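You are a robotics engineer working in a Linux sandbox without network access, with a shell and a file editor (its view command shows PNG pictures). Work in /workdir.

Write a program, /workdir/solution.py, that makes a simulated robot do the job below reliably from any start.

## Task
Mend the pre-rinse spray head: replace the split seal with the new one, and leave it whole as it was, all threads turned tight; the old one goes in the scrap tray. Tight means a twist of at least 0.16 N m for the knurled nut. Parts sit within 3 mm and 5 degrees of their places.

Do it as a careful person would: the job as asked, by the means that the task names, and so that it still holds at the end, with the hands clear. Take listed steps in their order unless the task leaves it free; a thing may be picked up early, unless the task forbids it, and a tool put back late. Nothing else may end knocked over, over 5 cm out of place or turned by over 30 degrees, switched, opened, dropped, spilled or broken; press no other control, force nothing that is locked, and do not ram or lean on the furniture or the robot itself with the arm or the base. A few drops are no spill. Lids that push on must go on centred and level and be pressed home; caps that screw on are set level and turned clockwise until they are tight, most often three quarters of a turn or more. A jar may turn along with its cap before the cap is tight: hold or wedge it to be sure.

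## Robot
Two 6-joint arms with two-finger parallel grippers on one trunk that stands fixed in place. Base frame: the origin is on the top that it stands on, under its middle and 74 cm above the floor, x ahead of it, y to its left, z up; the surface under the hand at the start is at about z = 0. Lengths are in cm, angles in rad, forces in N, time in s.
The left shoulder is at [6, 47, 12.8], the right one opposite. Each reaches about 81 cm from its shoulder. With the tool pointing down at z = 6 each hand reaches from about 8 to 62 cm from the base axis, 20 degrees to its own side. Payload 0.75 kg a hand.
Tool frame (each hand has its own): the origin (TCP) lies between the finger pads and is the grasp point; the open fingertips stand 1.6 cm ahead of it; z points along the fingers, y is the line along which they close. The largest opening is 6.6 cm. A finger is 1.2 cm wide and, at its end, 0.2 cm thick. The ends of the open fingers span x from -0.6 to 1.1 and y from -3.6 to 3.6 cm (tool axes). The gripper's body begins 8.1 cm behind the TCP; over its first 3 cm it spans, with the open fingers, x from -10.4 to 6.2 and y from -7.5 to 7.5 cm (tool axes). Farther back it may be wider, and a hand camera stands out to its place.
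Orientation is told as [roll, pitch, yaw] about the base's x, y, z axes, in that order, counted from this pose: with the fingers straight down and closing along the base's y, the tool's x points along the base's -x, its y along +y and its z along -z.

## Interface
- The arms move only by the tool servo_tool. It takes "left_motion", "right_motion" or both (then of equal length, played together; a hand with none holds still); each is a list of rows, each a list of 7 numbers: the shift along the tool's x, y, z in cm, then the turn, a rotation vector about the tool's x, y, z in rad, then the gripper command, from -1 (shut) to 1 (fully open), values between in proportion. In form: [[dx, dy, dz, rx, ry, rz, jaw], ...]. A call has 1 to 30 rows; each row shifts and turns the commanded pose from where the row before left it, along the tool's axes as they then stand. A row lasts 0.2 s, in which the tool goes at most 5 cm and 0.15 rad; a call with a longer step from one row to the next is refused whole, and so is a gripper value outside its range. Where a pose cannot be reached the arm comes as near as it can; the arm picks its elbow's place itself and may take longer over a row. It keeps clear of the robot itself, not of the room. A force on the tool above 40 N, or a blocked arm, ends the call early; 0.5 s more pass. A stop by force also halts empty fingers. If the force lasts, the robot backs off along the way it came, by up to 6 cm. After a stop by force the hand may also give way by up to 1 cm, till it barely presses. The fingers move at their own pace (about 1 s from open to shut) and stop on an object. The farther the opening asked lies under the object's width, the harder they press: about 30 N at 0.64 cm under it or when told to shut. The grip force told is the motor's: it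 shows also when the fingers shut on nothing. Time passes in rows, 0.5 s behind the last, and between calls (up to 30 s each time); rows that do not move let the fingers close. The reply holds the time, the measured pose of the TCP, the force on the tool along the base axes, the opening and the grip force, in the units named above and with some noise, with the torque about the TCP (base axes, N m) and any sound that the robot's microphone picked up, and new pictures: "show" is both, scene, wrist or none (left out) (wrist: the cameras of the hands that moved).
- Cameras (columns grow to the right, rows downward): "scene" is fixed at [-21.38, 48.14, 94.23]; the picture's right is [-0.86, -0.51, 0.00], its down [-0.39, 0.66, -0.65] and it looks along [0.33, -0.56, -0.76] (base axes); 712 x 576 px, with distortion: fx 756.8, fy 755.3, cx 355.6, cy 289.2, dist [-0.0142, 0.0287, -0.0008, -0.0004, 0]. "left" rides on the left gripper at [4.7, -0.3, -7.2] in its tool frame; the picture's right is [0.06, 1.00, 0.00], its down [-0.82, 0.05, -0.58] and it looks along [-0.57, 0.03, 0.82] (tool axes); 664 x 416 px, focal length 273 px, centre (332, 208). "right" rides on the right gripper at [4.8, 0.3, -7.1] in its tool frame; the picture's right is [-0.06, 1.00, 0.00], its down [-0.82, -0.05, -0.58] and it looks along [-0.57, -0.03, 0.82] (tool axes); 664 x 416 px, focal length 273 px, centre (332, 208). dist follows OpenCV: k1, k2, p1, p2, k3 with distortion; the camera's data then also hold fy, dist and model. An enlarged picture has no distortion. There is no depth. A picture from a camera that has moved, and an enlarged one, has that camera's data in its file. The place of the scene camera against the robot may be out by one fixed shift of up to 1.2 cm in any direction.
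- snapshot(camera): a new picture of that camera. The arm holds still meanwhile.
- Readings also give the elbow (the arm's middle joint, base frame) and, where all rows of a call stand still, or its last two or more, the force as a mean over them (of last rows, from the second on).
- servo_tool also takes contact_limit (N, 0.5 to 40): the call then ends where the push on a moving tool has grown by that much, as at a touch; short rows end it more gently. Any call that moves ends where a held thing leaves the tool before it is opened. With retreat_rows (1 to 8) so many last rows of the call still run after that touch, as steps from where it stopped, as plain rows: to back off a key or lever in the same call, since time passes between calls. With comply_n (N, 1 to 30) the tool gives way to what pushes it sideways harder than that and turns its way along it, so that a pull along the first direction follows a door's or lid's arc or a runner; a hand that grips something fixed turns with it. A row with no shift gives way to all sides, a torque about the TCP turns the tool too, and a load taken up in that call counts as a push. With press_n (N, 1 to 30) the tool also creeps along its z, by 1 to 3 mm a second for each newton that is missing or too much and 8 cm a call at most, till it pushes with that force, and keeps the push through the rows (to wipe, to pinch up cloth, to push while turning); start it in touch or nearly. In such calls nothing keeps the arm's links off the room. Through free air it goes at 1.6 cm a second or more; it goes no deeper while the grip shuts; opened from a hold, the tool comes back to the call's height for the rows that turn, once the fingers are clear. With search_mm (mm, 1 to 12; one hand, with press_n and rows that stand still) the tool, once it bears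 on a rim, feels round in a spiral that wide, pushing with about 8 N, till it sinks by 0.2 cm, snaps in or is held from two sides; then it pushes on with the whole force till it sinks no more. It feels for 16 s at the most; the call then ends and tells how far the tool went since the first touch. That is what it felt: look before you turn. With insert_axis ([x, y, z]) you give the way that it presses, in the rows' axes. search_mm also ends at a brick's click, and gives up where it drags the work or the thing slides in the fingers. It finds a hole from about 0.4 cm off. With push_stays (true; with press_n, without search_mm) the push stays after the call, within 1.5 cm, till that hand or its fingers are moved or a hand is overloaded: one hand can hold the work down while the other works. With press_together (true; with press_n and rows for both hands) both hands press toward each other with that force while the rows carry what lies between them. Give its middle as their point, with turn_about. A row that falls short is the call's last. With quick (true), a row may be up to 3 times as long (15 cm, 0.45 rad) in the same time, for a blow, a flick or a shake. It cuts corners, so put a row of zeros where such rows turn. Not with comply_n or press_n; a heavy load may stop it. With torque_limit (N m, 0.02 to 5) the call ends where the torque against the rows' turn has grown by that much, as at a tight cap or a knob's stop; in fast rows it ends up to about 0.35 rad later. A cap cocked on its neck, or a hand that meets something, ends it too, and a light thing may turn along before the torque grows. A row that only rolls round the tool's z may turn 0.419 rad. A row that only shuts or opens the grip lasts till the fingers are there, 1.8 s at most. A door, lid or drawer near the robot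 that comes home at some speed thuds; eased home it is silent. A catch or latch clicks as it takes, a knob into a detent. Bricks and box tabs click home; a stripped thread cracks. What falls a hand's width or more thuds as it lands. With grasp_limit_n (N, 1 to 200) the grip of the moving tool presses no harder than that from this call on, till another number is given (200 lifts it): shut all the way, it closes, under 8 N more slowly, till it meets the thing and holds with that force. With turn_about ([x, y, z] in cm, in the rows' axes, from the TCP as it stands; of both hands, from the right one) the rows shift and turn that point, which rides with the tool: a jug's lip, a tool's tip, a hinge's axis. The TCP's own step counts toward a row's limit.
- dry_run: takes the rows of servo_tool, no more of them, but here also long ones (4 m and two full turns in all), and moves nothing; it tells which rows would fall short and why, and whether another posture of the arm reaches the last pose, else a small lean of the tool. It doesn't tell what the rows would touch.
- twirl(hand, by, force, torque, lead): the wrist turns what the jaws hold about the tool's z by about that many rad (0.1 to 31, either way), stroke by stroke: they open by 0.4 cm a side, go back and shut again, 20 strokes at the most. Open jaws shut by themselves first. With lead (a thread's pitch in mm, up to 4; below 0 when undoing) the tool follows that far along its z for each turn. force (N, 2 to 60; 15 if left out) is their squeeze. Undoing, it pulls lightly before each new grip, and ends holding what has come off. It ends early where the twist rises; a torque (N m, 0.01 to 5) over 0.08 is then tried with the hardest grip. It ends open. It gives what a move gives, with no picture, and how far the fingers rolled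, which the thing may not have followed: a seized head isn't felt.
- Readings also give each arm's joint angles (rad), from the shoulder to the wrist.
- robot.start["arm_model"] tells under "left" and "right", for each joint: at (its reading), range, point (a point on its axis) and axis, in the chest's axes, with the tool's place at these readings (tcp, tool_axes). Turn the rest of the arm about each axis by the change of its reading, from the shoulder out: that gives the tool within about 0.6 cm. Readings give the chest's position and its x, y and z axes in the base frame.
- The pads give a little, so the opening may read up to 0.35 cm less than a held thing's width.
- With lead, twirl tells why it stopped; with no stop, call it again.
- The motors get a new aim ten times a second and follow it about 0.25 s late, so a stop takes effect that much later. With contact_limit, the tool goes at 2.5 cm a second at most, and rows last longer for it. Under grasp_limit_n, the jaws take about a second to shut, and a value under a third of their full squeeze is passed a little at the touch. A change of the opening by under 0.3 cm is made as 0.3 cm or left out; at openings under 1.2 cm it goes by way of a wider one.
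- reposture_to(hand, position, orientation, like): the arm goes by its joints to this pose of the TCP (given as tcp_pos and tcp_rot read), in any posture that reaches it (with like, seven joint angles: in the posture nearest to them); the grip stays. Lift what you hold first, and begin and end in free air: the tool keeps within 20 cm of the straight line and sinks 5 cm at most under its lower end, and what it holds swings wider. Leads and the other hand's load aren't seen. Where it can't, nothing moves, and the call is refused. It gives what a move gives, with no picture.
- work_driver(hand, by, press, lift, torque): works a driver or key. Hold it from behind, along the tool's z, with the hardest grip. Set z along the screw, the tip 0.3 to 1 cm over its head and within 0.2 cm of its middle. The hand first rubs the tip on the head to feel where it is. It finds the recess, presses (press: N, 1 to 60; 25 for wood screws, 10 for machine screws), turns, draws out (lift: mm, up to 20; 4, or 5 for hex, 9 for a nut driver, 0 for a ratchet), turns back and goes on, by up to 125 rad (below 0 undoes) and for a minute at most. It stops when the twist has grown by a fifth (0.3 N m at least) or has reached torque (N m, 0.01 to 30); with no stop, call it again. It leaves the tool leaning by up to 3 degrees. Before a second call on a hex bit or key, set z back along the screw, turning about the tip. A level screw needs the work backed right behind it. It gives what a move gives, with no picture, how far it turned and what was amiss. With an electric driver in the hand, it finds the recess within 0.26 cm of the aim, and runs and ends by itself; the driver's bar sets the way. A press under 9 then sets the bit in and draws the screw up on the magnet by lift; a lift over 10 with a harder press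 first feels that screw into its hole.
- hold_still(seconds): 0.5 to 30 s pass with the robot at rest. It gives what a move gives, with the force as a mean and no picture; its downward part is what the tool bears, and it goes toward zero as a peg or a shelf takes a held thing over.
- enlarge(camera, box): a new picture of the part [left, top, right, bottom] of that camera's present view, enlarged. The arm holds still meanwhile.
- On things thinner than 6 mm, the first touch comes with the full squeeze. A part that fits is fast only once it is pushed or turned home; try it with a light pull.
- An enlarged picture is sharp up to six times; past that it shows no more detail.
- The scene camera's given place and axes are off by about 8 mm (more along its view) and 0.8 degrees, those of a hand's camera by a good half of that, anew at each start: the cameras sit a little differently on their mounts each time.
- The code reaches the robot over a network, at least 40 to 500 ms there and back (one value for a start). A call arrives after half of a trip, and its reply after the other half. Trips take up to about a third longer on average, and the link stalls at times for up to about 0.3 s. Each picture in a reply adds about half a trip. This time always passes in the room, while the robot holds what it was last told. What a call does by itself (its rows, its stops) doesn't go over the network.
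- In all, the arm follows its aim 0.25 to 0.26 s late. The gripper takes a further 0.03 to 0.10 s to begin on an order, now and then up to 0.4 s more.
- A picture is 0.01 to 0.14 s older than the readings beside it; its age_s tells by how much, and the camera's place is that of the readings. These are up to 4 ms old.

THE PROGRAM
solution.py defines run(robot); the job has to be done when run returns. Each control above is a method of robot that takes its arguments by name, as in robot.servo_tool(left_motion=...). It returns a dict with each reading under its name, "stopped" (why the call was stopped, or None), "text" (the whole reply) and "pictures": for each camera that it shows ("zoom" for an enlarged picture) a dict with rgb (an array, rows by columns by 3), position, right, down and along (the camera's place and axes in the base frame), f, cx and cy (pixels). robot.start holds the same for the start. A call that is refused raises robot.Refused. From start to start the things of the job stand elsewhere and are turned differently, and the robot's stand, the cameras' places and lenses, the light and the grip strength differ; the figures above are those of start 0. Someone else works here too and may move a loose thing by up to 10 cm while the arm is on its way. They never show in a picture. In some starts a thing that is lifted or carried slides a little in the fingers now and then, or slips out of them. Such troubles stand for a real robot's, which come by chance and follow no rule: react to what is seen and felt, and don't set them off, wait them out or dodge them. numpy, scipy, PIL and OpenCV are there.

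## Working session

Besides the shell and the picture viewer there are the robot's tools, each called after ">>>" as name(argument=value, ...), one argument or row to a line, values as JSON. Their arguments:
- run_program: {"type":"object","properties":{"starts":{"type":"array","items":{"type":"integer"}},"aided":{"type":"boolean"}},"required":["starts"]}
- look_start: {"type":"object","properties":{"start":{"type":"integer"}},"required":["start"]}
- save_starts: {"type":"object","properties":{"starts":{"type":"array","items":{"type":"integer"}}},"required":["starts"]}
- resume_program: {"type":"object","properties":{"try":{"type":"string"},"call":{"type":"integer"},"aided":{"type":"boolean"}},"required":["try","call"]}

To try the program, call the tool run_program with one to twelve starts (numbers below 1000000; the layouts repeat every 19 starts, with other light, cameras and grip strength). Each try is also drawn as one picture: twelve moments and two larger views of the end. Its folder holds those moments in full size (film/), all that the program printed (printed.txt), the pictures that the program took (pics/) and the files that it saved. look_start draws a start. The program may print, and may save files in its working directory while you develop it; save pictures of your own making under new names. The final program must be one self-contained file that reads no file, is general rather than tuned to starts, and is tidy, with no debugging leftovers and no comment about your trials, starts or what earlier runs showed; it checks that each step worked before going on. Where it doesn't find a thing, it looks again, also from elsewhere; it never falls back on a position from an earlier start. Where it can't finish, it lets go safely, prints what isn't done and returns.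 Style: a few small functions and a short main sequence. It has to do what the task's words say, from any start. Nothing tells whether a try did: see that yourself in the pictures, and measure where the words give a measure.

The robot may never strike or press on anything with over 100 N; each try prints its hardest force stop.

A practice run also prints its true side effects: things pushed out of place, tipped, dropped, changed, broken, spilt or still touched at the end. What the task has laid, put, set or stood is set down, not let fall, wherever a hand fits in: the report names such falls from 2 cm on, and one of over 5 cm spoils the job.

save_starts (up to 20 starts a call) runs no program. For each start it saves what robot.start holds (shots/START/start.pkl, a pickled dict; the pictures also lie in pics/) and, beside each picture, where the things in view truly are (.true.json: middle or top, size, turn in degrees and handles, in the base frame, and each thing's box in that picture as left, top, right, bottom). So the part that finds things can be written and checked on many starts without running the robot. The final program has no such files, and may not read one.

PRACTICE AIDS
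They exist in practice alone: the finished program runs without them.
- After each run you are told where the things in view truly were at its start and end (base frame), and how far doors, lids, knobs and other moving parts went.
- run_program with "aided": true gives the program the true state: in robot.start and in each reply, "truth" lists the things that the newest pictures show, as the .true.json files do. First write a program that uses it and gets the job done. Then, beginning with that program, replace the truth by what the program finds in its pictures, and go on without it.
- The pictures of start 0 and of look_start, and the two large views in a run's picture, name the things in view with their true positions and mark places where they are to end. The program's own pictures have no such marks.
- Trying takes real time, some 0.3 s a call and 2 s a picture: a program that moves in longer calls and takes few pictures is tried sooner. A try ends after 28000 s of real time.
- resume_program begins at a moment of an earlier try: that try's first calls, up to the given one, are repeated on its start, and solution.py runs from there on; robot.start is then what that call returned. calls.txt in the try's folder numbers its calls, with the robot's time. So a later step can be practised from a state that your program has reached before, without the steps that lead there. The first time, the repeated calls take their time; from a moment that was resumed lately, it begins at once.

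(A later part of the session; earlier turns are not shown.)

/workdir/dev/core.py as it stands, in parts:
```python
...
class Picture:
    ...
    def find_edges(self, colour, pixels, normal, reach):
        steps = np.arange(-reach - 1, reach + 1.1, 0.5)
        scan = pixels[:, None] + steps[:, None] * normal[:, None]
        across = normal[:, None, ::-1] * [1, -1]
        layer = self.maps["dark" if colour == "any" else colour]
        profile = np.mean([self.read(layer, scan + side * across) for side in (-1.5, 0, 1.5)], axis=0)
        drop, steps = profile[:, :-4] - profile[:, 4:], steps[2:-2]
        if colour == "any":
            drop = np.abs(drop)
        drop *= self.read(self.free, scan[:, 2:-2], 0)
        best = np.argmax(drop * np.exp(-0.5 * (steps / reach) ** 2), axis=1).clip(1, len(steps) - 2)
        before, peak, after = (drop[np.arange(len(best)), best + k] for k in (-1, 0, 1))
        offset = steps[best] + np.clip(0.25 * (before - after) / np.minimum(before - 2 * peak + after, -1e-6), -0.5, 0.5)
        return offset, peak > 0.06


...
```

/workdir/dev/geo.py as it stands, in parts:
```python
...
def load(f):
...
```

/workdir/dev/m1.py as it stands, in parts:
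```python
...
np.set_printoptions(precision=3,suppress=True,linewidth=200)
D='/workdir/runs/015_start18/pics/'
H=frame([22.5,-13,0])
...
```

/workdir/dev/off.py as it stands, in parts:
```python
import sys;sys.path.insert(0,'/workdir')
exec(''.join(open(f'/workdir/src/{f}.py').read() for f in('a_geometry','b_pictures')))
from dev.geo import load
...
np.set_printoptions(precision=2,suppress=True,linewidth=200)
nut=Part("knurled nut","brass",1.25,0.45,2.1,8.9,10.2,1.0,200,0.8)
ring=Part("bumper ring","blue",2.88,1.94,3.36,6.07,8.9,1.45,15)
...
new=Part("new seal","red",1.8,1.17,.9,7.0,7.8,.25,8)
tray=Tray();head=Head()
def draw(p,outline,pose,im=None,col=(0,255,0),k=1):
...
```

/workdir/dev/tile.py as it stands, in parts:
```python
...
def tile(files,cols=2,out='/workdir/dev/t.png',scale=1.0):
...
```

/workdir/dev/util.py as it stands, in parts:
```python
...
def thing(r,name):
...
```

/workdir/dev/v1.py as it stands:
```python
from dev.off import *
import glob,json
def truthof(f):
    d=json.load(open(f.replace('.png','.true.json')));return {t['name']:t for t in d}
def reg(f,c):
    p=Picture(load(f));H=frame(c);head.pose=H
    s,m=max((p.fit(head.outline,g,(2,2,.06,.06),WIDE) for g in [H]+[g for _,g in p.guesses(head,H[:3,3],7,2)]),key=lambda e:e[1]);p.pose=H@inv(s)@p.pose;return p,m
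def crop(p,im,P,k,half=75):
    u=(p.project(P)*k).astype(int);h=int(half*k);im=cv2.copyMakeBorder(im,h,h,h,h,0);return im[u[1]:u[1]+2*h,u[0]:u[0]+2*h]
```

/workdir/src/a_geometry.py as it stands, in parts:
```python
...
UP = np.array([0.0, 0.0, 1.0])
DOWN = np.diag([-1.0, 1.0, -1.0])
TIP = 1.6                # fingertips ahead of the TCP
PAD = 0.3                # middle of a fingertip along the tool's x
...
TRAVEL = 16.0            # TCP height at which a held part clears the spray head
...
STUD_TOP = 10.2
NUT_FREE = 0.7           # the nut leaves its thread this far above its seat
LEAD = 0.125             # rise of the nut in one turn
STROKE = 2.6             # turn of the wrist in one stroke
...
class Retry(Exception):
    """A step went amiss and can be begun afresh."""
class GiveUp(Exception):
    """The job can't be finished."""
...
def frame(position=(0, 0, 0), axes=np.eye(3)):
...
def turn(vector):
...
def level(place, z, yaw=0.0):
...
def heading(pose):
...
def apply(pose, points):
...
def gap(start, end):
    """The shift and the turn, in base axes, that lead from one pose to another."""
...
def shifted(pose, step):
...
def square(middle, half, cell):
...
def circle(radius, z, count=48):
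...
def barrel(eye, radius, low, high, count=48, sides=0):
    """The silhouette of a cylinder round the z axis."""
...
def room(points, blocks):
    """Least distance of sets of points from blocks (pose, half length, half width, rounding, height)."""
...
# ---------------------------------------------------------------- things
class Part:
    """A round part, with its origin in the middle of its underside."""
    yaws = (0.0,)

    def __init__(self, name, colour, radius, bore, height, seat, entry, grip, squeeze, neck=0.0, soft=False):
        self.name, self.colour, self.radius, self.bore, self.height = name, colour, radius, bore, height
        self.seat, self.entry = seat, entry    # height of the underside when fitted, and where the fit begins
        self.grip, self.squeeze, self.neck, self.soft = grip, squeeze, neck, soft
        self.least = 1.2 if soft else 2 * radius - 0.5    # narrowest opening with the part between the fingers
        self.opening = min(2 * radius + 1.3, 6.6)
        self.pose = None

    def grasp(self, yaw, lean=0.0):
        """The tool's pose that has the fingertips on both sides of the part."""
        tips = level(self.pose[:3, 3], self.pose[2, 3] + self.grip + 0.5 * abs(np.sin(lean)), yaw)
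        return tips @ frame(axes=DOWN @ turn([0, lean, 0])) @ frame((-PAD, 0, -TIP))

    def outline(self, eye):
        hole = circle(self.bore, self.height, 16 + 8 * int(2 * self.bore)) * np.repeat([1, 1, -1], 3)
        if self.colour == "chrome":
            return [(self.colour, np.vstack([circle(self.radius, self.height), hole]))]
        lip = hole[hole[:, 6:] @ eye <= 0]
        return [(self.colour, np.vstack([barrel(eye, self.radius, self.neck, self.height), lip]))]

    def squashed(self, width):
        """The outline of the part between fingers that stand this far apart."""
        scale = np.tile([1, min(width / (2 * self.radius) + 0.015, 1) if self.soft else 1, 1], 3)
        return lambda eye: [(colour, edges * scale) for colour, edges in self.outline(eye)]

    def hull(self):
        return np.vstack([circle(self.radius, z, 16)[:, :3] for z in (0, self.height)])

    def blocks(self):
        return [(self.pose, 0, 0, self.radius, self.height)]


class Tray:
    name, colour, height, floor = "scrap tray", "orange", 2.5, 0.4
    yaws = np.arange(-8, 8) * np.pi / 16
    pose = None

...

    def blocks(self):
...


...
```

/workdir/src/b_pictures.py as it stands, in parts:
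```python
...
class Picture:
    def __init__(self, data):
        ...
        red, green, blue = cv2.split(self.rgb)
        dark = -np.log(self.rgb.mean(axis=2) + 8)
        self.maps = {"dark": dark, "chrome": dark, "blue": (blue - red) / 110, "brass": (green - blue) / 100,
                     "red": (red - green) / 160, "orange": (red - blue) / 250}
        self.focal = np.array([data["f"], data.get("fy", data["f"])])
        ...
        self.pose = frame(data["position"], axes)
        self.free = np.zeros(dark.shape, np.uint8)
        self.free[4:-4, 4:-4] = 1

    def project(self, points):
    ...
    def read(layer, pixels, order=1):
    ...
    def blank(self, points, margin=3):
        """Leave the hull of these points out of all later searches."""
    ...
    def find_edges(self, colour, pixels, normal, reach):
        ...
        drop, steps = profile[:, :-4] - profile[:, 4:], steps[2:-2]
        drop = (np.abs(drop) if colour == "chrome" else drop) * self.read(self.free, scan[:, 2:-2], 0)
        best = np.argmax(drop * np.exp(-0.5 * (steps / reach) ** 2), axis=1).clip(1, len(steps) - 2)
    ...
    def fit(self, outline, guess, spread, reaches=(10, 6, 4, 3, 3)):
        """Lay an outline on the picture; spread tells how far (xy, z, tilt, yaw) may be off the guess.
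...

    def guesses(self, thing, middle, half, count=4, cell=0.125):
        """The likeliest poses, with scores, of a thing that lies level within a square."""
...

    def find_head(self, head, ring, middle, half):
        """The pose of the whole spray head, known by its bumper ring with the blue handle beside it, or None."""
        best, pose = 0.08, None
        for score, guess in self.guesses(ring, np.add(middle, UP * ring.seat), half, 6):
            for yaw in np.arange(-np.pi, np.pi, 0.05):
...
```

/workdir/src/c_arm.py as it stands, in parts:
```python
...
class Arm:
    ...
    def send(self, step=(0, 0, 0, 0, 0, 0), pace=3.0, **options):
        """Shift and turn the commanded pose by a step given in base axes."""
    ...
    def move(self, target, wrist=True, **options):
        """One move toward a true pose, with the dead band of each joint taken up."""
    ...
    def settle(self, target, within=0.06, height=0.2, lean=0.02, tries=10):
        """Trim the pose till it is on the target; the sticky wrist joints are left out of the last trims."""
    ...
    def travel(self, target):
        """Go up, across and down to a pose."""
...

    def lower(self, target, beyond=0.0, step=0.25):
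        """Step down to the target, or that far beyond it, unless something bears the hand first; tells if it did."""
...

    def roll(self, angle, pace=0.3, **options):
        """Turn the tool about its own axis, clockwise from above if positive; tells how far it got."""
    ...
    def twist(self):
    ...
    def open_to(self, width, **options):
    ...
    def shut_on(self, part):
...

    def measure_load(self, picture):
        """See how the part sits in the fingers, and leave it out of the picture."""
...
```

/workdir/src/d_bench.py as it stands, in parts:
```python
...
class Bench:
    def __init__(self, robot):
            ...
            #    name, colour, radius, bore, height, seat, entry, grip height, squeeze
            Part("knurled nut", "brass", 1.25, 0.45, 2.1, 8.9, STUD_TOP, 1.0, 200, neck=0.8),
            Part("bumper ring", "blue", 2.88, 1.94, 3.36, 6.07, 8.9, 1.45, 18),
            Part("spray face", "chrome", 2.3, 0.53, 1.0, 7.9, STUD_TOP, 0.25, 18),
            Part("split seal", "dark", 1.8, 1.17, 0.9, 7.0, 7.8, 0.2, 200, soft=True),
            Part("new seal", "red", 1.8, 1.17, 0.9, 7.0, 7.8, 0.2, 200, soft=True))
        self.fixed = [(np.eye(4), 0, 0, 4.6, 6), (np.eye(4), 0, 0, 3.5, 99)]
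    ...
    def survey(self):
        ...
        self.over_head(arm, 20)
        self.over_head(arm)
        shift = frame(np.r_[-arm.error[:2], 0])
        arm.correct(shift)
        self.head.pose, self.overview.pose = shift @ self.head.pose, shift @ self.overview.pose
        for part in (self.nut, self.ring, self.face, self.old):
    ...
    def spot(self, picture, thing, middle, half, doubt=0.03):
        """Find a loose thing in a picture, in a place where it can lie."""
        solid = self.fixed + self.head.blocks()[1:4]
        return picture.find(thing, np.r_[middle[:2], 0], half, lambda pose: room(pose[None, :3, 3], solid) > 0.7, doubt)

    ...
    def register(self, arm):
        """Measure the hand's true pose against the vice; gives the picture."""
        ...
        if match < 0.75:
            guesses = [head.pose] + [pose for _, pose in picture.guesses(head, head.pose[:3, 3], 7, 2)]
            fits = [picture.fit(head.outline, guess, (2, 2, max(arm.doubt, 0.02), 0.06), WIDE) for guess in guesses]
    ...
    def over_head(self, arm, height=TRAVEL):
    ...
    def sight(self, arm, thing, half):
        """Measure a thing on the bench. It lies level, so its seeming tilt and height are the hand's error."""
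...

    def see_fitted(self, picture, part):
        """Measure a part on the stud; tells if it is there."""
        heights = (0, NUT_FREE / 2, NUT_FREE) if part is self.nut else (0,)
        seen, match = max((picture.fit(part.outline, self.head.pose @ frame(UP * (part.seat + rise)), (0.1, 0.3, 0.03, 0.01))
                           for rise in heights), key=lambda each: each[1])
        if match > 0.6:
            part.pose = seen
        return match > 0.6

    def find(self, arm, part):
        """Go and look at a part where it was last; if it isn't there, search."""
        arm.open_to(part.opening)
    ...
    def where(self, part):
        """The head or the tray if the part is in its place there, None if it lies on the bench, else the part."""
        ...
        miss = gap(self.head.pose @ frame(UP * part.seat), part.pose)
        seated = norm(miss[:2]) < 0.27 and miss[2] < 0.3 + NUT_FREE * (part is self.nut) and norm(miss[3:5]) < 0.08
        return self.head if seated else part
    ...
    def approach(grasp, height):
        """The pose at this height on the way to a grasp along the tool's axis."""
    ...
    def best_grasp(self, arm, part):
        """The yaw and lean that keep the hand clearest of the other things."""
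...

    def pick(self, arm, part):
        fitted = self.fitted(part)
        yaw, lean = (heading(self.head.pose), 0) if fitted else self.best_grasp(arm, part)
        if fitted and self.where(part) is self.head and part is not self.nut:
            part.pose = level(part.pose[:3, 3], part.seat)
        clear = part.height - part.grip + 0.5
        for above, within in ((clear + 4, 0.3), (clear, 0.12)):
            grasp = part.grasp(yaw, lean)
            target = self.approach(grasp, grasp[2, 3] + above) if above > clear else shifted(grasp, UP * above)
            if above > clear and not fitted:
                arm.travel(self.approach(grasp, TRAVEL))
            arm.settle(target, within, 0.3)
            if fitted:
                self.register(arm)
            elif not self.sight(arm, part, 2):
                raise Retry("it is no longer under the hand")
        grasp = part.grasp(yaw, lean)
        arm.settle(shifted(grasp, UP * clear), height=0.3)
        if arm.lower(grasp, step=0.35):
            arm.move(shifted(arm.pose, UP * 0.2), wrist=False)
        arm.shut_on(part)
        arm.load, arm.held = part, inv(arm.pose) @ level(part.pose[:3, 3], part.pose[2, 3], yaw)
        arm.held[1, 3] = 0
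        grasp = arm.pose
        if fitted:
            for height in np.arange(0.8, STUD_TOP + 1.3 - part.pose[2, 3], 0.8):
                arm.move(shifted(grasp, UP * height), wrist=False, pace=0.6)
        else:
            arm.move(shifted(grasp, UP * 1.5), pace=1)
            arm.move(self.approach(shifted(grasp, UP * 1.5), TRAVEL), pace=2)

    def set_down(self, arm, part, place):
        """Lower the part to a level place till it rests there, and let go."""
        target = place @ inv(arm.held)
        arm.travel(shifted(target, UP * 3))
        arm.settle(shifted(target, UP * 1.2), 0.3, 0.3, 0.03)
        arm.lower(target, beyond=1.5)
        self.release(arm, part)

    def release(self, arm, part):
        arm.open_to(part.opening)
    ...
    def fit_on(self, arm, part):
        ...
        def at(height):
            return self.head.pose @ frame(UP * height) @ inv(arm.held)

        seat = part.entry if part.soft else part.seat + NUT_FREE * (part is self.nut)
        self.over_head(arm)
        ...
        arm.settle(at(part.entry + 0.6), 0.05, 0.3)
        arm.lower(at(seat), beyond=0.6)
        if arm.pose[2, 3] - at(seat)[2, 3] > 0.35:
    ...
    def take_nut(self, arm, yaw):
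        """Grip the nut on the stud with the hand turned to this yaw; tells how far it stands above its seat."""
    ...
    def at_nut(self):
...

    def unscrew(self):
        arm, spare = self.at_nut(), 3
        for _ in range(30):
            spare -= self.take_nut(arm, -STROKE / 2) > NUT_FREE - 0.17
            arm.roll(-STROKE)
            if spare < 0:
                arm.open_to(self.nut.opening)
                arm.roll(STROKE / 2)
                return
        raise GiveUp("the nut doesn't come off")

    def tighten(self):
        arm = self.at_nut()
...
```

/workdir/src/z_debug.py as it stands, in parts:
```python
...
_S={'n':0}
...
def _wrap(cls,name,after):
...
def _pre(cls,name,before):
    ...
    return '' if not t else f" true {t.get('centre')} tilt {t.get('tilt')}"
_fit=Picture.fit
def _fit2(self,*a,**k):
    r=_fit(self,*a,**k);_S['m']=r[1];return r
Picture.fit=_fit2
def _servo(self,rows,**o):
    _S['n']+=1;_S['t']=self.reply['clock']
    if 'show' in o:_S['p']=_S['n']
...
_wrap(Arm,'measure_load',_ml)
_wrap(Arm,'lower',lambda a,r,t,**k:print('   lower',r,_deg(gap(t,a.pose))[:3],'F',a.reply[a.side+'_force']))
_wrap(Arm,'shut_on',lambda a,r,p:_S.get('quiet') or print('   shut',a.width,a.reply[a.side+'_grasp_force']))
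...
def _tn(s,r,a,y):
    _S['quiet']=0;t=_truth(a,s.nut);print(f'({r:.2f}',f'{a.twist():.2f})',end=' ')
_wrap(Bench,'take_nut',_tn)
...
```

View /workdir/dev/t.png

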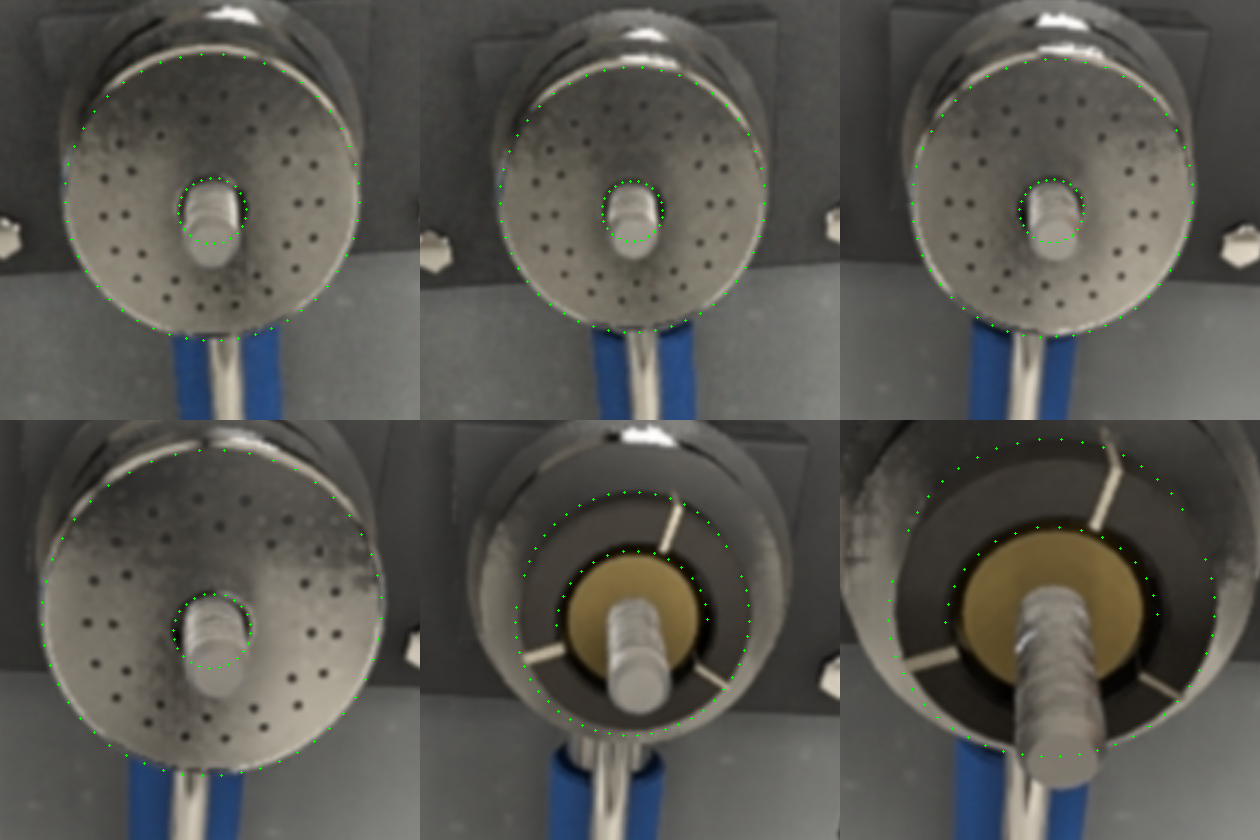

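```bash
cd /workdir; python3 - <<'E'
from dev.ed import *
cut('a_geometry','class Part:','class Tray:','''class Part:
    """A round part, with its origin in the middle of its underside."""
    yaws = (0.0,)
    soft = False
    neck = 0.0           # height up to which it is narrower than its radius
    play = 0.0           # how far above its seat it may stand on the stud

    def __init__(self, name, colour, radius, bore, height, seat, entry, grip, squeeze):
        self.name, self.colour, self.radius, self.bore, self.height = name, colour, radius, bore, height
        self.seat, self.entry = seat, entry    # height of the underside when fitted, and where the fit begins
        self.grip, self.squeeze = grip, squeeze
        self.opening = min(2 * radius + 1.6, 6.6)
        self.least = 1.2 if self.soft else 2 * radius - 0.5    # narrowest opening that can hold it
        self.pose, self.squash = None, 1.0

    def grasp(self, yaw, lean=0.0):
        """The tool's pose that has the fingertips on both sides of the part."""
        tips = level(self.pose[:3, 3], self.pose[2, 3] + self.grip + 0.5 * abs(np.sin(lean)), yaw)
        return tips @ frame(axes=DOWN @ turn([0, lean, 0])) @ frame((-PAD, 0, -TIP))

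    def outline(self, eye):
        hole = circle(self.bore, self.height, 16 + 8 * int(2 * self.bore)) * np.repeat([1, 1, -1], 3)
        edges = np.vstack([barrel(eye, self.radius, self.neck, self.height), hole[hole[:, 6:] @ eye <= 0]])
        return [(self.colour, edges * np.tile([1, self.squash, 1], 3))]

    def hull(self):
        return np.vstack([circle(self.radius, z, 16)[:, :3] for z in (0, self.height)]) * (1, self.squash, 1)

    def blocks(self):
        return [(self.pose, 0, 0, self.radius, self.height)]


class Seal(Part):
    """A rubber ring; it is flattened along its y while the fingers hold it."""
    soft = True


class Nut(Part):
    neck, play = 0.8, 0.7


class Face(Part):
    """The chrome disc mirrors whatever is near, so it is known by its two rings of spray holes."""
    yaws = np.arange(12) * np.pi / 36

    def outline(self, eye):
        holes = np.vstack([circle(1.70, self.height, 18), circle(1.35, self.height, 12)]) * np.repeat([1, 0, 0], 3)
        return [(self.colour, (holes[:, None] + circle(0.1, 0, 4)).reshape(-1, 9))]


''')
sub('a_geometry',('''    pose = None

    @property
    def yaws(self):
        return (heading(self.pose),)
''','''    yaws = (0.0,)
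    pose = None
'''),('NUT_FREE = 0.7           # the nut leaves its thread this far above its seat\n',''))
sub('b_pictures',
('''        dark = -np.log(self.rgb.mean(axis=2) + 8)
        self.maps = {"dark": dark, "chrome": dark, "blue": (blue - red) / 110, "brass": (green - blue) / 100,
                     "red": (red - green) / 160, "orange": (red - blue) / 250}''','''        self.maps = {"dark": -np.log(self.rgb.max(axis=2) + 8), "blue": (blue - red) / 110,
                     "brass": (green - blue) / 100, "red": (red - green) / 160, "orange": (red - blue) / 250}'''),
('np.zeros(dark.shape, np.uint8)','np.zeros(red.shape, np.uint8)'),
('drop = (np.abs(drop) if colour == "chrome" else drop) * self.read(','drop *= self.read('))
cut('b_pictures','    def guesses(','    def find_head(','''    def guesses(self, thing, around, half, count=4, cell=0.1):
        """The likeliest poses, with scores, of a thing that stands in the plane of a pose, within a square."""
        grid = square(UP * thing.height, half + 8, cell)
        pixels = self.project(apply(around, grid))
        rise_y, rise_x = np.gradient(cv2.GaussianBlur(self.read(self.maps[thing.colour], pixels), (0, 0), 1))
        weight = self.read(self.free, pixels, 0) / (np.hypot(rise_x, rise_y) + 0.03)
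        found = []
        for yaw in thing.yaws:
            stencil = self.stencil(thing, around, yaw, cell)
            score = -sum(cv2.filter2D(rise * weight, -1, stencil[..., k].copy(), borderType=cv2.BORDER_CONSTANT)
                         for k, rise in enumerate((rise_x, rise_y)))
            score[np.abs(grid[..., :2]).max(axis=2) > half] = 0
            for _ in range(count):
                best = np.unravel_index(score.argmax(), score.shape)
                found.append((score[best], around @ level(grid[best], 0, yaw)))
                cv2.circle(score, (int(best[1]), int(best[0])), int(min(1.5, half / 2) / cell), 0, -1)
        return sorted(found, key=lambda each: -each[0])[:count]

    def stencil(self, thing, around, yaw, cell):
        """The thing's outline as it falls on the plane of its top: a kernel of outward directions."""
        eye, axes = apply(inv(around @ level((0, 0), 0, yaw)), self.pose[:3, 3]), turn(UP * yaw)[:2]
        edges = thing.outline(eye)[0][1]
        flat = eye + (edges[:, :3] - eye) * (eye[2] - thing.height) / (eye[2] - edges[:, 2:3])
        cells = np.round(flat @ axes.T / cell).astype(int)
        size = np.abs(cells).max()
        kernel = np.zeros((2 * size + 1, 2 * size + 1, 2))
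        np.add.at(kernel, (cells[:, 1] + size, cells[:, 0] + size), edges[:, 6:] @ axes.T)
        return kernel / len(edges)

    def find(self, thing, around, half, rise, tilt, possible=lambda pose: True):
        """The pose of a thing near a pose, or None; rise and tilt tell how far it may be off that plane."""
        fits = [(score, *self.fit(thing.outline, guess, (0.5, rise, tilt, 0.05), (5, 4, 3, 2, 2)))
                for score, guess in self.guesses(thing, around, half) if possible(guess)]
        _, pose, match = max(fits, key=lambda each: each[0] * each[2], default=(0, None, 0))
        return pose if match > 0.6 else None

''')
sub('b_pictures',('self.guesses(ring, np.add(middle, UP * ring.seat), half, 6)','self.guesses(ring, level(middle, ring.seat), half, 6)'))
s=open('dev/off.py').read();a=s.index('nut=Part');b=s.index('tray=Tray')
s=s[:a]+'''nut=Nut("knurled nut","brass",1.25,0.45,2.1,8.9,10.2,1.0,200)
ring=Part("bumper ring","blue",2.88,1.94,3.36,6.07,8.9,1.45,15)
face=Face("spray face","dark",2.33,0.53,1.0,7.9,10.2,.25,15)
old=Seal("split seal","dark",1.8,1.17,.9,7.0,7.8,.25,8)
new=Seal("new seal","red",1.8,1.17,.9,7.0,7.8,.25,8)
'''+s[b:];open('dev/off.py','w').write(s)
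s=open('dev/v1.py').read().replace('p.guesses(head,H[:3,3],7,2)','p.guesses(head,H,7,2)');open('dev/v1.py','w').write(s)
E
cat > dev/v2.py <<'E'
from dev.v1 import *
ims=[]
def test(p,part,P,half,rise,tilt,tag):
    g=p.guesses(part,P,half);s,mm=p.fit(part.outline,g[0][1],(.5,rise,tilt,.05),(5,4,3,2,2))
    print(tag,'scores',np.array([a for a,_ in g]),'match %.2f'%mm,gap(P,s)[:3],np.degrees(gap(P,s)[3:]).round(1),'cam z',p.pose[2,3].round(1))
    ims.append(crop(p,draw(p,part.outline,s,k=3),apply(s,UP*part.height),3,52))
for f,c,part in [('020_start18/pics/263_right.png',(22.5,-13,0),face),('020_start18/pics/266_right.png',(22.5,-13,0),face),('017_start7/pics/295_left.png',(22.5,2,0),face),('017_start7/pics/298_left.png',(22.5,2,0),face),('017_start7/pics/302_left.png',(22.5,2,0),face),('015_start18/pics/244_zoom.png',None,face)][:5]:
    p,m=reg('/workdir/runs/'+f,c);test(p,part,frame(c)@frame(UP*part.seat),1,.3,.03,f)
ims=ims[2:4]
for f,c,z,part in [('017_start7/pics/331_left.png',(31.5,13.8),0,face),('017_start7/pics/317_left.png',(31.4,14.2),14.3,face),('015_start18/pics/275_right.png',(32.6,-34),0,face),('015_start18/pics/193_right.png',(24,-26.8),0,nut),('015_start18/pics/179_right.png',(23.9,-26.9),.45,nut)]:
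    p=Picture(load('/workdir/runs/'+f));test(p,part,level(c,z),2 if z else 12,.6,.05,f)
fs=sorted(glob.glob('/workdir/runs/020_start7/pics/*left.png'))
for f in fs[6:20]:
    p,m=reg(f,(22.5,2,0));P=frame((22.5,2,8.9))
    r=[p.fit(nut.outline,P@frame(UP*h),(.1,.3,.03,.01)) for h in(0,.35,.7)]
    print(f[-12:],round(m,2),[(round(s[2,3]-8.9,2),round(k,2)) for s,k in r].__repr__().replace('np.float64',''))
    if f in(fs[6],fs[15],fs[16]):ims.append(crop(p,draw(p,nut.outline,max(r,key=lambda e:e[1])[0],k=3),apply(P,UP*2.4),3,52))
tile(ims,5,scale=.9)
E
python3 -m dev.v2
```

```text
020_start18/pics/263_right.png scores [0.36 0.2  0.19 0.12] match 1.00 [-0.03 -0.01 -0.  ] [-0.  -0.5 30.1] cam z 21.3
020_start18/pics/266_right.png scores [0.37 0.21 0.19 0.13] match 1.00 [-0.04  0.    0.01] [ 0.2 -0.2 30.2] cam z 23.1
017_start7/pics/295_left.png scores [0.4  0.23 0.22 0.13] match 1.00 [-0.04  0.   -0.01] [-0.1 -0.5 30. ] cam z 22.2
017_start7/pics/298_left.png scores [0.35 0.19 0.19 0.12] match 1.00 [-0.03  0.01 -0.01] [-0.1 -0.5 30. ] cam z 19.5
017_start7/pics/302_left.png scores [0.41 0.23 0.21 0.12] match 1.00 [-0.05 -0.    0.01] [-0.2 -0.4 30. ] cam z 21.3
017_start7/pics/331_left.png scores [0.27 0.21 0.16 0.11] match 0.99 [ 0.08 -0.4   0.9 ] [-0.8 -0.4 28. ] cam z 22.8
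017_start7/pics/317_left.png scores [0.13 0.13 0.12 0.12] match 0.28 [0.43 0.63 0.02] [-2.4 -0.2 29.9] cam z 23.0
015_start18/pics/275_right.png scores [0.4  0.22 0.22 0.14] match 1.00 [0.09 0.53 0.11] [ 1.  -0.5 29.7] cam z 16.9
015_start18/pics/193_right.png scores [0.83 0.15 0.15 0.13] match 1.00 [ 0.3   0.56 -0.53] [ 2.6 -9.4  0. ] cam z 17.4
015_start18/pics/179_right.png scores [0.81 0.17 0.15 0.13] match 0.89 [ 0.03  0.24 -0.11] [-0.3  0.4 -0. ] cam z 10.6
019_left.png 0.97 [((0.02), (0.79)), ((0.04), (0.79)), ((0.05), (0.79))]
032_left.png 0.91 [((0.08), (0.7)), ((0.09), (0.7)), ((0.11), (0.68))]
040_left.png 0.88 [((0.12), (0.66)), ((0.13), (0.66)), ((0.14), (0.66))]
048_left.png 0.88 [((0.12), (0.73)), ((0.13), (0.73)), ((0.13), (0.73))]
058_left.png 0.94 [((0.18), (0.75)), ((0.18), (0.75)), ((0.19), (0.75))]
067_left.png 0.88 [((0.25), (0.77)), ((0.26), (0.79)), ((0.26), (0.79))]
079_left.png 0.91 [((0.27), (0.75)), ((0.27), (0.77)), ((0.28), (0.77))]
086_left.png 0.9 [((0.35), (0.7)), ((0.36), (0.7)), ((0.37), (0.68))]
094_left.png 0.91 [((0.42), (0.75)), ((0.42), (0.75)), ((0.43), (0.75))]
102_left.png 0.94 [((0.53), (0.71)), ((0.54), (0.71)), ((0.54), (0.7))]
113_left.png 0.94 [((0.57), (0.73)), ((0.58), (0.71)), ((0.6), (0.68))]
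119_left.png 0.94 [((0.61), (0.7)), ((0.62), (0.68)), ((0.63), (0.68))]
128_left.png 0.89 [((0.55), (0.77)), ((0.55), (0.75)), ((0.56), (0.75))]
137_left.png 0.97 [((0.7), (0.68)), ((0.74), (0.7)), ((0.72), (0.7))]
```

View /workdir/dev/t.png

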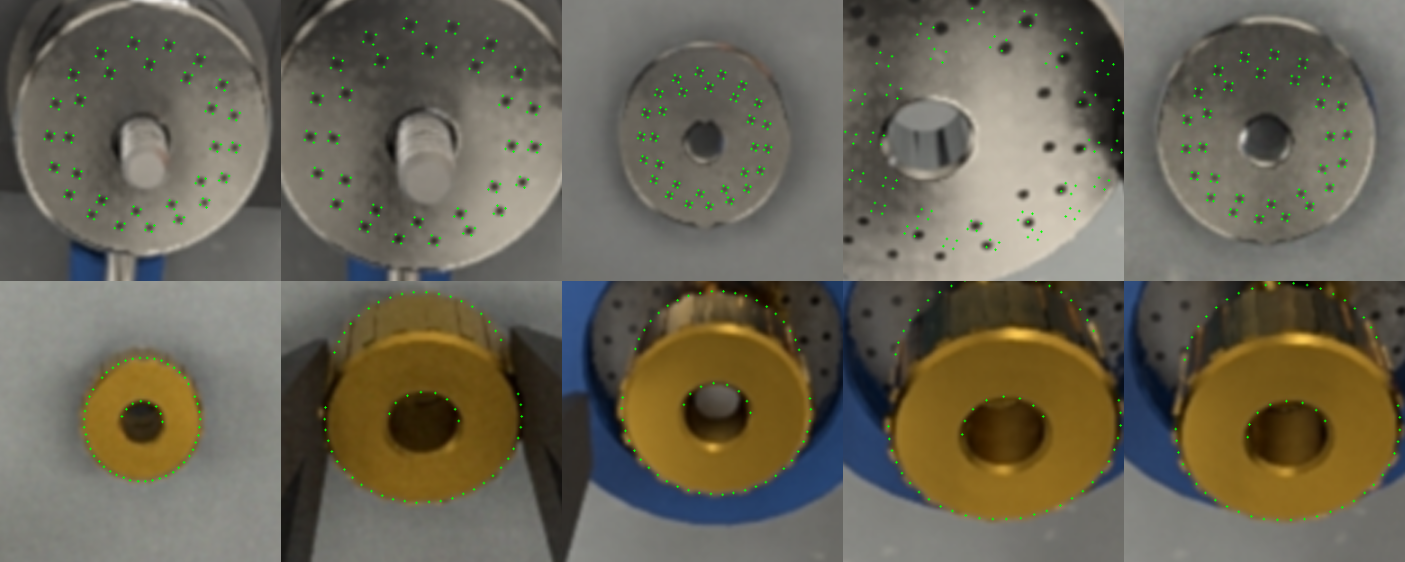

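```bash
cd /workdir; python3 - <<'E'
from dev.ed import *
sub('a_geometry',
('''    neck = 0.0           # height up to which it is narrower than its radius
''',''),
('''    neck, play = 0.8, 0.7
''','''    """The knurled flank mirrors what is near, so the nut is known by its top."""
    play = 0.7

    def flank(self):
        return self.height
'''),
('barrel(eye, self.radius, self.neck, self.height)','barrel(eye, self.radius, self.flank(), self.height)'),
('''    def outline(self, eye):
        hole =''','''    def flank(self):
        """The height from which its side shows its own colour."""
        return 0.0

    def outline(self, eye):
        hole ='''))
cut('c_arm','    def lower(','    def roll(','''    def creep(self, target, beyond=0.0, step=0.25):
        """Step down or up to the target, or that far beyond it, unless something holds the hand; tells if it did."""
        way, lag, moving = np.sign(target[2, 3] - self.pose[2, 3]), 0.0, False
        while (left := way * (target[2, 3] - self.pose[2, 3]) + beyond) > 0.08:
            asked, before = min(step, max(left, 0.15)), self.pose[2, 3]
            self.move(shifted(target, UP * (before + way * asked - target[2, 3])), wrist=False)
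            moved = way * (self.pose[2, 3] - before)
            moving |= moved > 0.1
            lag = 0.0 if moved > 0.5 * asked else lag + asked - moved
            if lag > (2.4 * step if moving else 1.7) or -way * self.reply[self.side + "_force"][2] > 22:
                self.send([0, 0, -way * max(lag, 0.6), 0, 0, 0])
                return True
        return False

''')
cut('c_arm','    def measure_load(',None,'''    def take(self, part, yaw):
        """Shut the fingers on a part and note how it sits in them."""
        self.shut_on(part)
        self.load = part
        self.held = inv(self.pose) @ level(part.pose[:3, 3], part.pose[2, 3], yaw if part.soft else heading(part.pose))
        self.held[1, 3] = 0

    def carrying_to(self, place):
        """The tool's pose that has the held part at a level place, with the hand facing the same way."""
        return place @ level((0, 0), 0, -heading(frame(axes=DOWN) @ self.held) * -1) @ inv(self.held)

    def measure_load(self, picture):
        """See how the part sits in the fingers, and leave it out of the picture."""
        self.load.squash = min(self.width / (2 * self.load.radius) + 0.015, 1) if self.load.soft else 1
        seen = picture.find(self.load, self.pose @ self.held, 0.8, 0.3, 0.08)
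        if seen is not None:
            self.held = inv(self.pose) @ seen
        picture.blank(apply(self.pose @ self.held, self.load.hull()), 4)
        self.load.squash = 1


''')
sub('c_arm',('-heading(frame(axes=DOWN) @ self.held) * -1','heading(frame(axes=DOWN) @ self.held)'))
sub('d_bench',
('Part("knurled nut", "brass", 1.25, 0.45, 2.1, 8.9, STUD_TOP, 1.0, 200, neck=0.8)','Nut("knurled nut", "brass", 1.21, 0.47, 2.1, 8.9, STUD_TOP, 1.0, 200)'),
('Part("spray face", "chrome", 2.3,','Face("spray face", "dark", 2.33,'),
('Part("split seal", "dark", 1.8, 1.17, 0.9, 7.0, 7.8, 0.2, 200, soft=True)','Seal("split seal", "dark", 1.8, 1.17, 0.9, 7.0, 7.8, 0.2, 200)'),
('Part("new seal", "red", 1.8, 1.17, 0.9, 7.0, 7.8, 0.2, 200, soft=True)','Seal("new seal", "red", 1.8, 1.17, 0.9, 7.0, 7.8, 0.2, 200)'),
('picture.guesses(head, head.pose[:3, 3], 7, 2)','picture.guesses(head, head.pose, 7, 2)'),
('''        solid = self.fixed + self.head.blocks()[1:4]
        return picture.find(thing, np.r_[middle[:2], 0], half, lambda pose: room(pose[None, :3, 3], solid) > 0.7, doubt)''',
'''        others = [part for part in self.parts if part is not thing and part.pose is not None and part.pose[2, 3] < 1]
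        solid = self.fixed + self.head.blocks()[1:4] + [part.blocks()[0] for part in others if thing is not self.tray]
        return picture.find(thing, level(middle, 0), half, 0.15 + 10 * doubt, doubt,
                            lambda pose: room(pose[None, :3, 3], solid) > 0.7)'''),
('miss[2] < 0.3 + NUT_FREE * (part is self.nut)','miss[2] < 0.3 + part.play'),
('part.seat + NUT_FREE * (part is self.nut)','part.seat + part.play'),
('''            self.over_head(arm)
            if self.see_fitted(self.over_head(arm, 14), part):
                return
        part.pose = level(part.pose[:3, 3], 0)''','''            self.over_head(arm)
            if self.see_fitted(self.over_head(arm, 14), part):
                return
        part.pose = level(part.pose[:3, 3], 0, heading(part.pose))'''),
('''        target = place @ inv(arm.held)
''','''        target = arm.carrying_to(place)
'''),
('arm.lower(target, beyond=1.5)','arm.creep(target, beyond=1.5)'),
('arm.lower(at(seat), beyond=0.6)','arm.creep(at(seat), beyond=0.6)'),
('return self.head.pose @ frame(UP * height) @ inv(arm.held)','return arm.carrying_to(self.head.pose @ frame(UP * height))'))
cut('d_bench','    def see_fitted(','    def find(','''    def see_fitted(self, picture, part):
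        """Measure a part on the stud; tells if it is there. The split seal doesn't show there and is felt for."""
        seat = self.head.pose @ frame(UP * (part.seat + part.play / 2))
        seen = seat if part is self.old else picture.find(part, seat, 0.4, 0.3, 0.03)
        if seen is None:
            seen = picture.find(part, seat @ frame(UP * 0.6), 1.2, 0.6, 0.2)
        if seen is not None:
            part.pose = seen
        return seen is not None

''')
cut('d_bench','    def pick(','    def set_down(','''    def pick(self, arm, part):
        fitted = self.fitted(part)
        yaw, lean = (heading(self.head.pose), 0) if fitted else self.best_grasp(arm, part)
        if self.where(part) is self.head and not part.play:
            part.pose[2, 3] = part.seat
        clear = part.height - part.grip + 0.6
        for above in (clear,) if fitted else (clear + 4, clear):
            grasp = part.grasp(yaw, lean)
            if above > clear:
                arm.travel(self.approach(grasp, TRAVEL))
                arm.settle(self.approach(grasp, grasp[2, 3] + above), 0.3, 0.4)
            else:
                arm.settle(shifted(grasp, UP * above), 0.15, 0.3)
            if fitted:
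                self.register(arm)
            elif not self.sight(arm, part, 2):
                raise Retry("it is no longer under the hand")
        grasp = part.grasp(yaw, lean)
        arm.settle(shifted(grasp, UP * clear), height=0.3)
        if arm.creep(grasp, step=0.35):
            arm.move(shifted(arm.pose, UP * 0.2), wrist=False)
        try:
            arm.take(part, yaw)
        except Retry:
            part.pose[2, 3] = 0 if part is self.old else part.pose[2, 3]
            raise
        self.lift(arm, part, fitted)

    def lift(self, arm, part, fitted):
        start = arm.pose
        if not fitted:
            arm.move(shifted(start, UP * 1.5), pace=1)
            arm.move(self.approach(shifted(start, UP * 1.5), TRAVEL), pace=2)
        elif arm.creep(shifted(start, UP * (STUD_TOP + 0.8 - part.pose[2, 3])), step=0.6):
            arm.open_to(part.opening)
            if part is self.nut:
                self.unscrew()
            raise Retry("it is stuck on the stud")

''')
cut('d_bench','    def unscrew(','    def tighten(','''    def unscrew(self):
        """Turn the nut till it has stood at the top of its thread for a turn and more."""
        arm, rises = self.at_nut(), []
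        while sum(rise > self.nut.play - 0.14 for rise in rises[-5:]) < 5:
            if len(rises) > 30:
                raise GiveUp("the nut doesn't come off")
            rises.append(self.take_nut(arm, -STROKE / 2))
            arm.roll(-STROKE)
        arm.open_to(self.nut.opening)
        arm.roll(STROKE / 2)

''')
s=open('src/z_debug.py').read().replace("_wrap(Arm,'lower',lambda a,r,t,**k:print('   lower'","_wrap(Arm,'creep',lambda a,r,t,**k:print('   creep'")
s=s.replace("""_fit=Picture.fit
def _fit2(self,*a,**k):
    r=_fit(self,*a,**k);_S['m']=r[1];return r
Picture.fit=_fit2""","""_fit=Picture.fit
def _fit2(self,*a,**k):
    r=_fit(self,*a,**k);_S['m']=max(r[1],_S['m']) if _S.get('in') else r[1];return r
Picture.fit=_fit2
_pre(Picture,'find',lambda *a,**k:_S.update({'m':0,'in':1}))
_wrap(Picture,'find',lambda *a,**k:_S.update({'in':0}))""").replace("f'{a.twist():.2f})',end=' ')","end=') ')")
open('src/z_debug.py','w').write(s)
E
sed -i 's/^nut=Nut("knurled nut","brass",1.25,0.45/nut=Nut("knurled nut","brass",1.21,0.47/' dev/off.py
python3 -m dev.v2 | tail -16; dev/mk
cat >> src/z_debug.py <<'E'
import builtins as _b, atexit
_log=[]
def print(*a,end='\n'): _log.append(' '.join(map(str,a))+end)
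_run=run
def run(robot):
    try: _run(robot)
    finally:
        txt=''.join(_log);open('log.txt','w').write(txt)
        keep=[l[:110] for l in txt.split('\n') if l.startswith(('The ','Not ',' tight'))]
        _b.print('\n'.join(keep[:6]+(['...']+keep[-1:] if len(keep)>6 else [])))
E
cat > dev/pr <<'E'
#!/bin/bash
d=$(ls -d /workdir/runs/*_start$1 | tail -1); echo $d; f=$(find $d -name log.txt | head -1); cut -c1-${2:-200} ${f:-$d/printed.txt}
E
dev/mk
```

```text
015_start18/pics/193_right.png scores [0.86 0.16 0.15 0.14] match 1.00 [-0.29  0.44  0.24] [-0.5 -0.3 -0. ] cam z 17.4
015_start18/pics/179_right.png scores [0.79 0.2  0.19 0.16] match 0.93 [ 0.04  0.24 -0.01] [-0.4 -1.8 -0. ] cam z 10.6
019_left.png 0.97 [((0.32), (0.96)), ((0.34), (0.96)), ((0.36), (0.96))]
032_left.png 0.91 [((0.22), (0.82)), ((0.23), (0.82)), ((0.24), (0.82))]
040_left.png 0.88 [((0.27), (0.79)), ((0.3), (0.75)), ((0.3), (0.77))]
048_left.png 0.88 [((0.33), (0.77)), ((0.34), (0.79)), ((0.35), (0.79))]
058_left.png 0.94 [((0.36), (0.82)), ((0.37), (0.84)), ((0.38), (0.84))]
067_left.png 0.88 [((0.43), (0.84)), ((0.44), (0.84)), ((0.45), (0.84))]
079_left.png 0.91 [((0.47), (0.79)), ((0.48), (0.79)), ((0.49), (0.79))]
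086_left.png 0.9 [((0.54), (0.82)), ((0.57), (0.79)), ((0.58), (0.82))]
094_left.png 0.91 [((0.58), (0.89)), ((0.59), (0.86)), ((0.6), (0.86))]
102_left.png 0.94 [((0.65), (0.84)), ((0.66), (0.86)), ((0.67), (0.88))]
113_left.png 0.94 [((0.72), (0.84)), ((0.73), (0.86)), ((0.75), (0.86))]
119_left.png 0.94 [((0.75), (0.82)), ((0.76), (0.86)), ((0.78), (0.86))]
128_left.png 0.89 [((0.71), (0.79)), ((0.72), (0.79)), ((0.73), (0.77))]
137_left.png 0.97 [((0.86), (0.82)), ((0.88), (0.84)), ((0.89), (0.84))]
987 solution.py
997 solution.py
```

>>> run_program(
  starts=[7,18],
  aided=true,
)

```text
start 7: the program ran to its end; ended at 746 s after 730 calls; force stops 0; side effects: none; picture: runs/021_start7/film.png
truly, at the start (base frame, cm): new seal middle [10.6, -21.4, 0.5], turned -161.0 degrees; spray face middle [22.5, 2.0, 8.4], turned -90.0 degrees; bumper ring middle [22.5, 2.0, 7.7], turned -90.0 degrees; knurled nut middle [22.5, 2.0, 9.9], turned -90.0 degrees; spray scrap top [14.6, 22.5, 0.4], turned -87.0 degrees; leaflet middle [57.9, -2.9, 13.3], turned -96.0 degrees; scrap tray middle [14.6, 22.5, 1.3], turned -87.0 degrees
truly, at the end (base frame, cm): spray face middle [22.5, 2.0, 8.4], turned -91.0 degrees; bumper ring middle [33.1, 13.9, 1.7], turned -101.0 degrees; knurled nut middle [25.6, 16.9, 1.1], turned 148.0 degrees; split seal middle [14.4, 22.4, 0.9], turned -96.0 degrees; spray scrap top [14.6, 22.4, 0.4], turned -87.0 degrees; scrap tray middle [14.6, 22.4, 1.3], turned -87.0 degrees; tap spares box middle [61.5, -44.0, 5.0], turned -95.0 degrees
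The new seal: it is no longer under the hand.
The new seal: it wasn't where it was last seen.
The bumper ring: the fingers didn't close on it.
The bumper ring: the fingers didn't close on it.
The bumper ring: the fingers didn't close on it.
The bumper ring: the fingers didn't close on it.
...
Not done: the bumper ring wouldn't go to its place.

start 18: the program ran to its end; ended at 851 s after 723 calls; force stops 0; side effects: none; picture: runs/021_start18/film.png
truly, at the start (base frame, cm): new seal middle [16.0, -20.8, 0.5], turned 78.0 degrees; spray face middle [22.5, -13.0, 8.4], turned -90.0 degrees; bumper ring middle [22.5, -13.0, 7.7], turned -90.0 degrees; knurled nut middle [22.5, -13.0, 9.9], turned -90.0 degrees; spray scrap top [20.6, 10.9, 0.4], turned -56.0 degrees; leaflet middle [62.2, -6.6, 13.3], turned -89.0 degrees
truly, at the end (base frame, cm): spray face middle [22.5, -13.1, 8.4], turned -85.0 degrees; bumper ring middle [30.0, -26.7, 1.7], turned -74.0 degrees; knurled nut middle [22.5, -28.2, 1.1], turned -63.0 degrees; split seal middle [20.5, 10.2, 0.9], turned -101.0 degrees; spray scrap top [20.7, 9.8, 0.4], turned -56.0 degrees; tap spares box middle [61.5, -59.0, 5.0], turned -95.0 degrees
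The bumper ring: the fingers didn't close on it.
The bumper ring: the fingers didn't close on it.
The bumper ring: the fingers didn't close on it.
The bumper ring: the fingers didn't close on it.
The bumper ring: the fingers didn't close on it.
The bumper ring: the fingers didn't close on it.
...
Not done: the bumper ring wouldn't go to its place.
```

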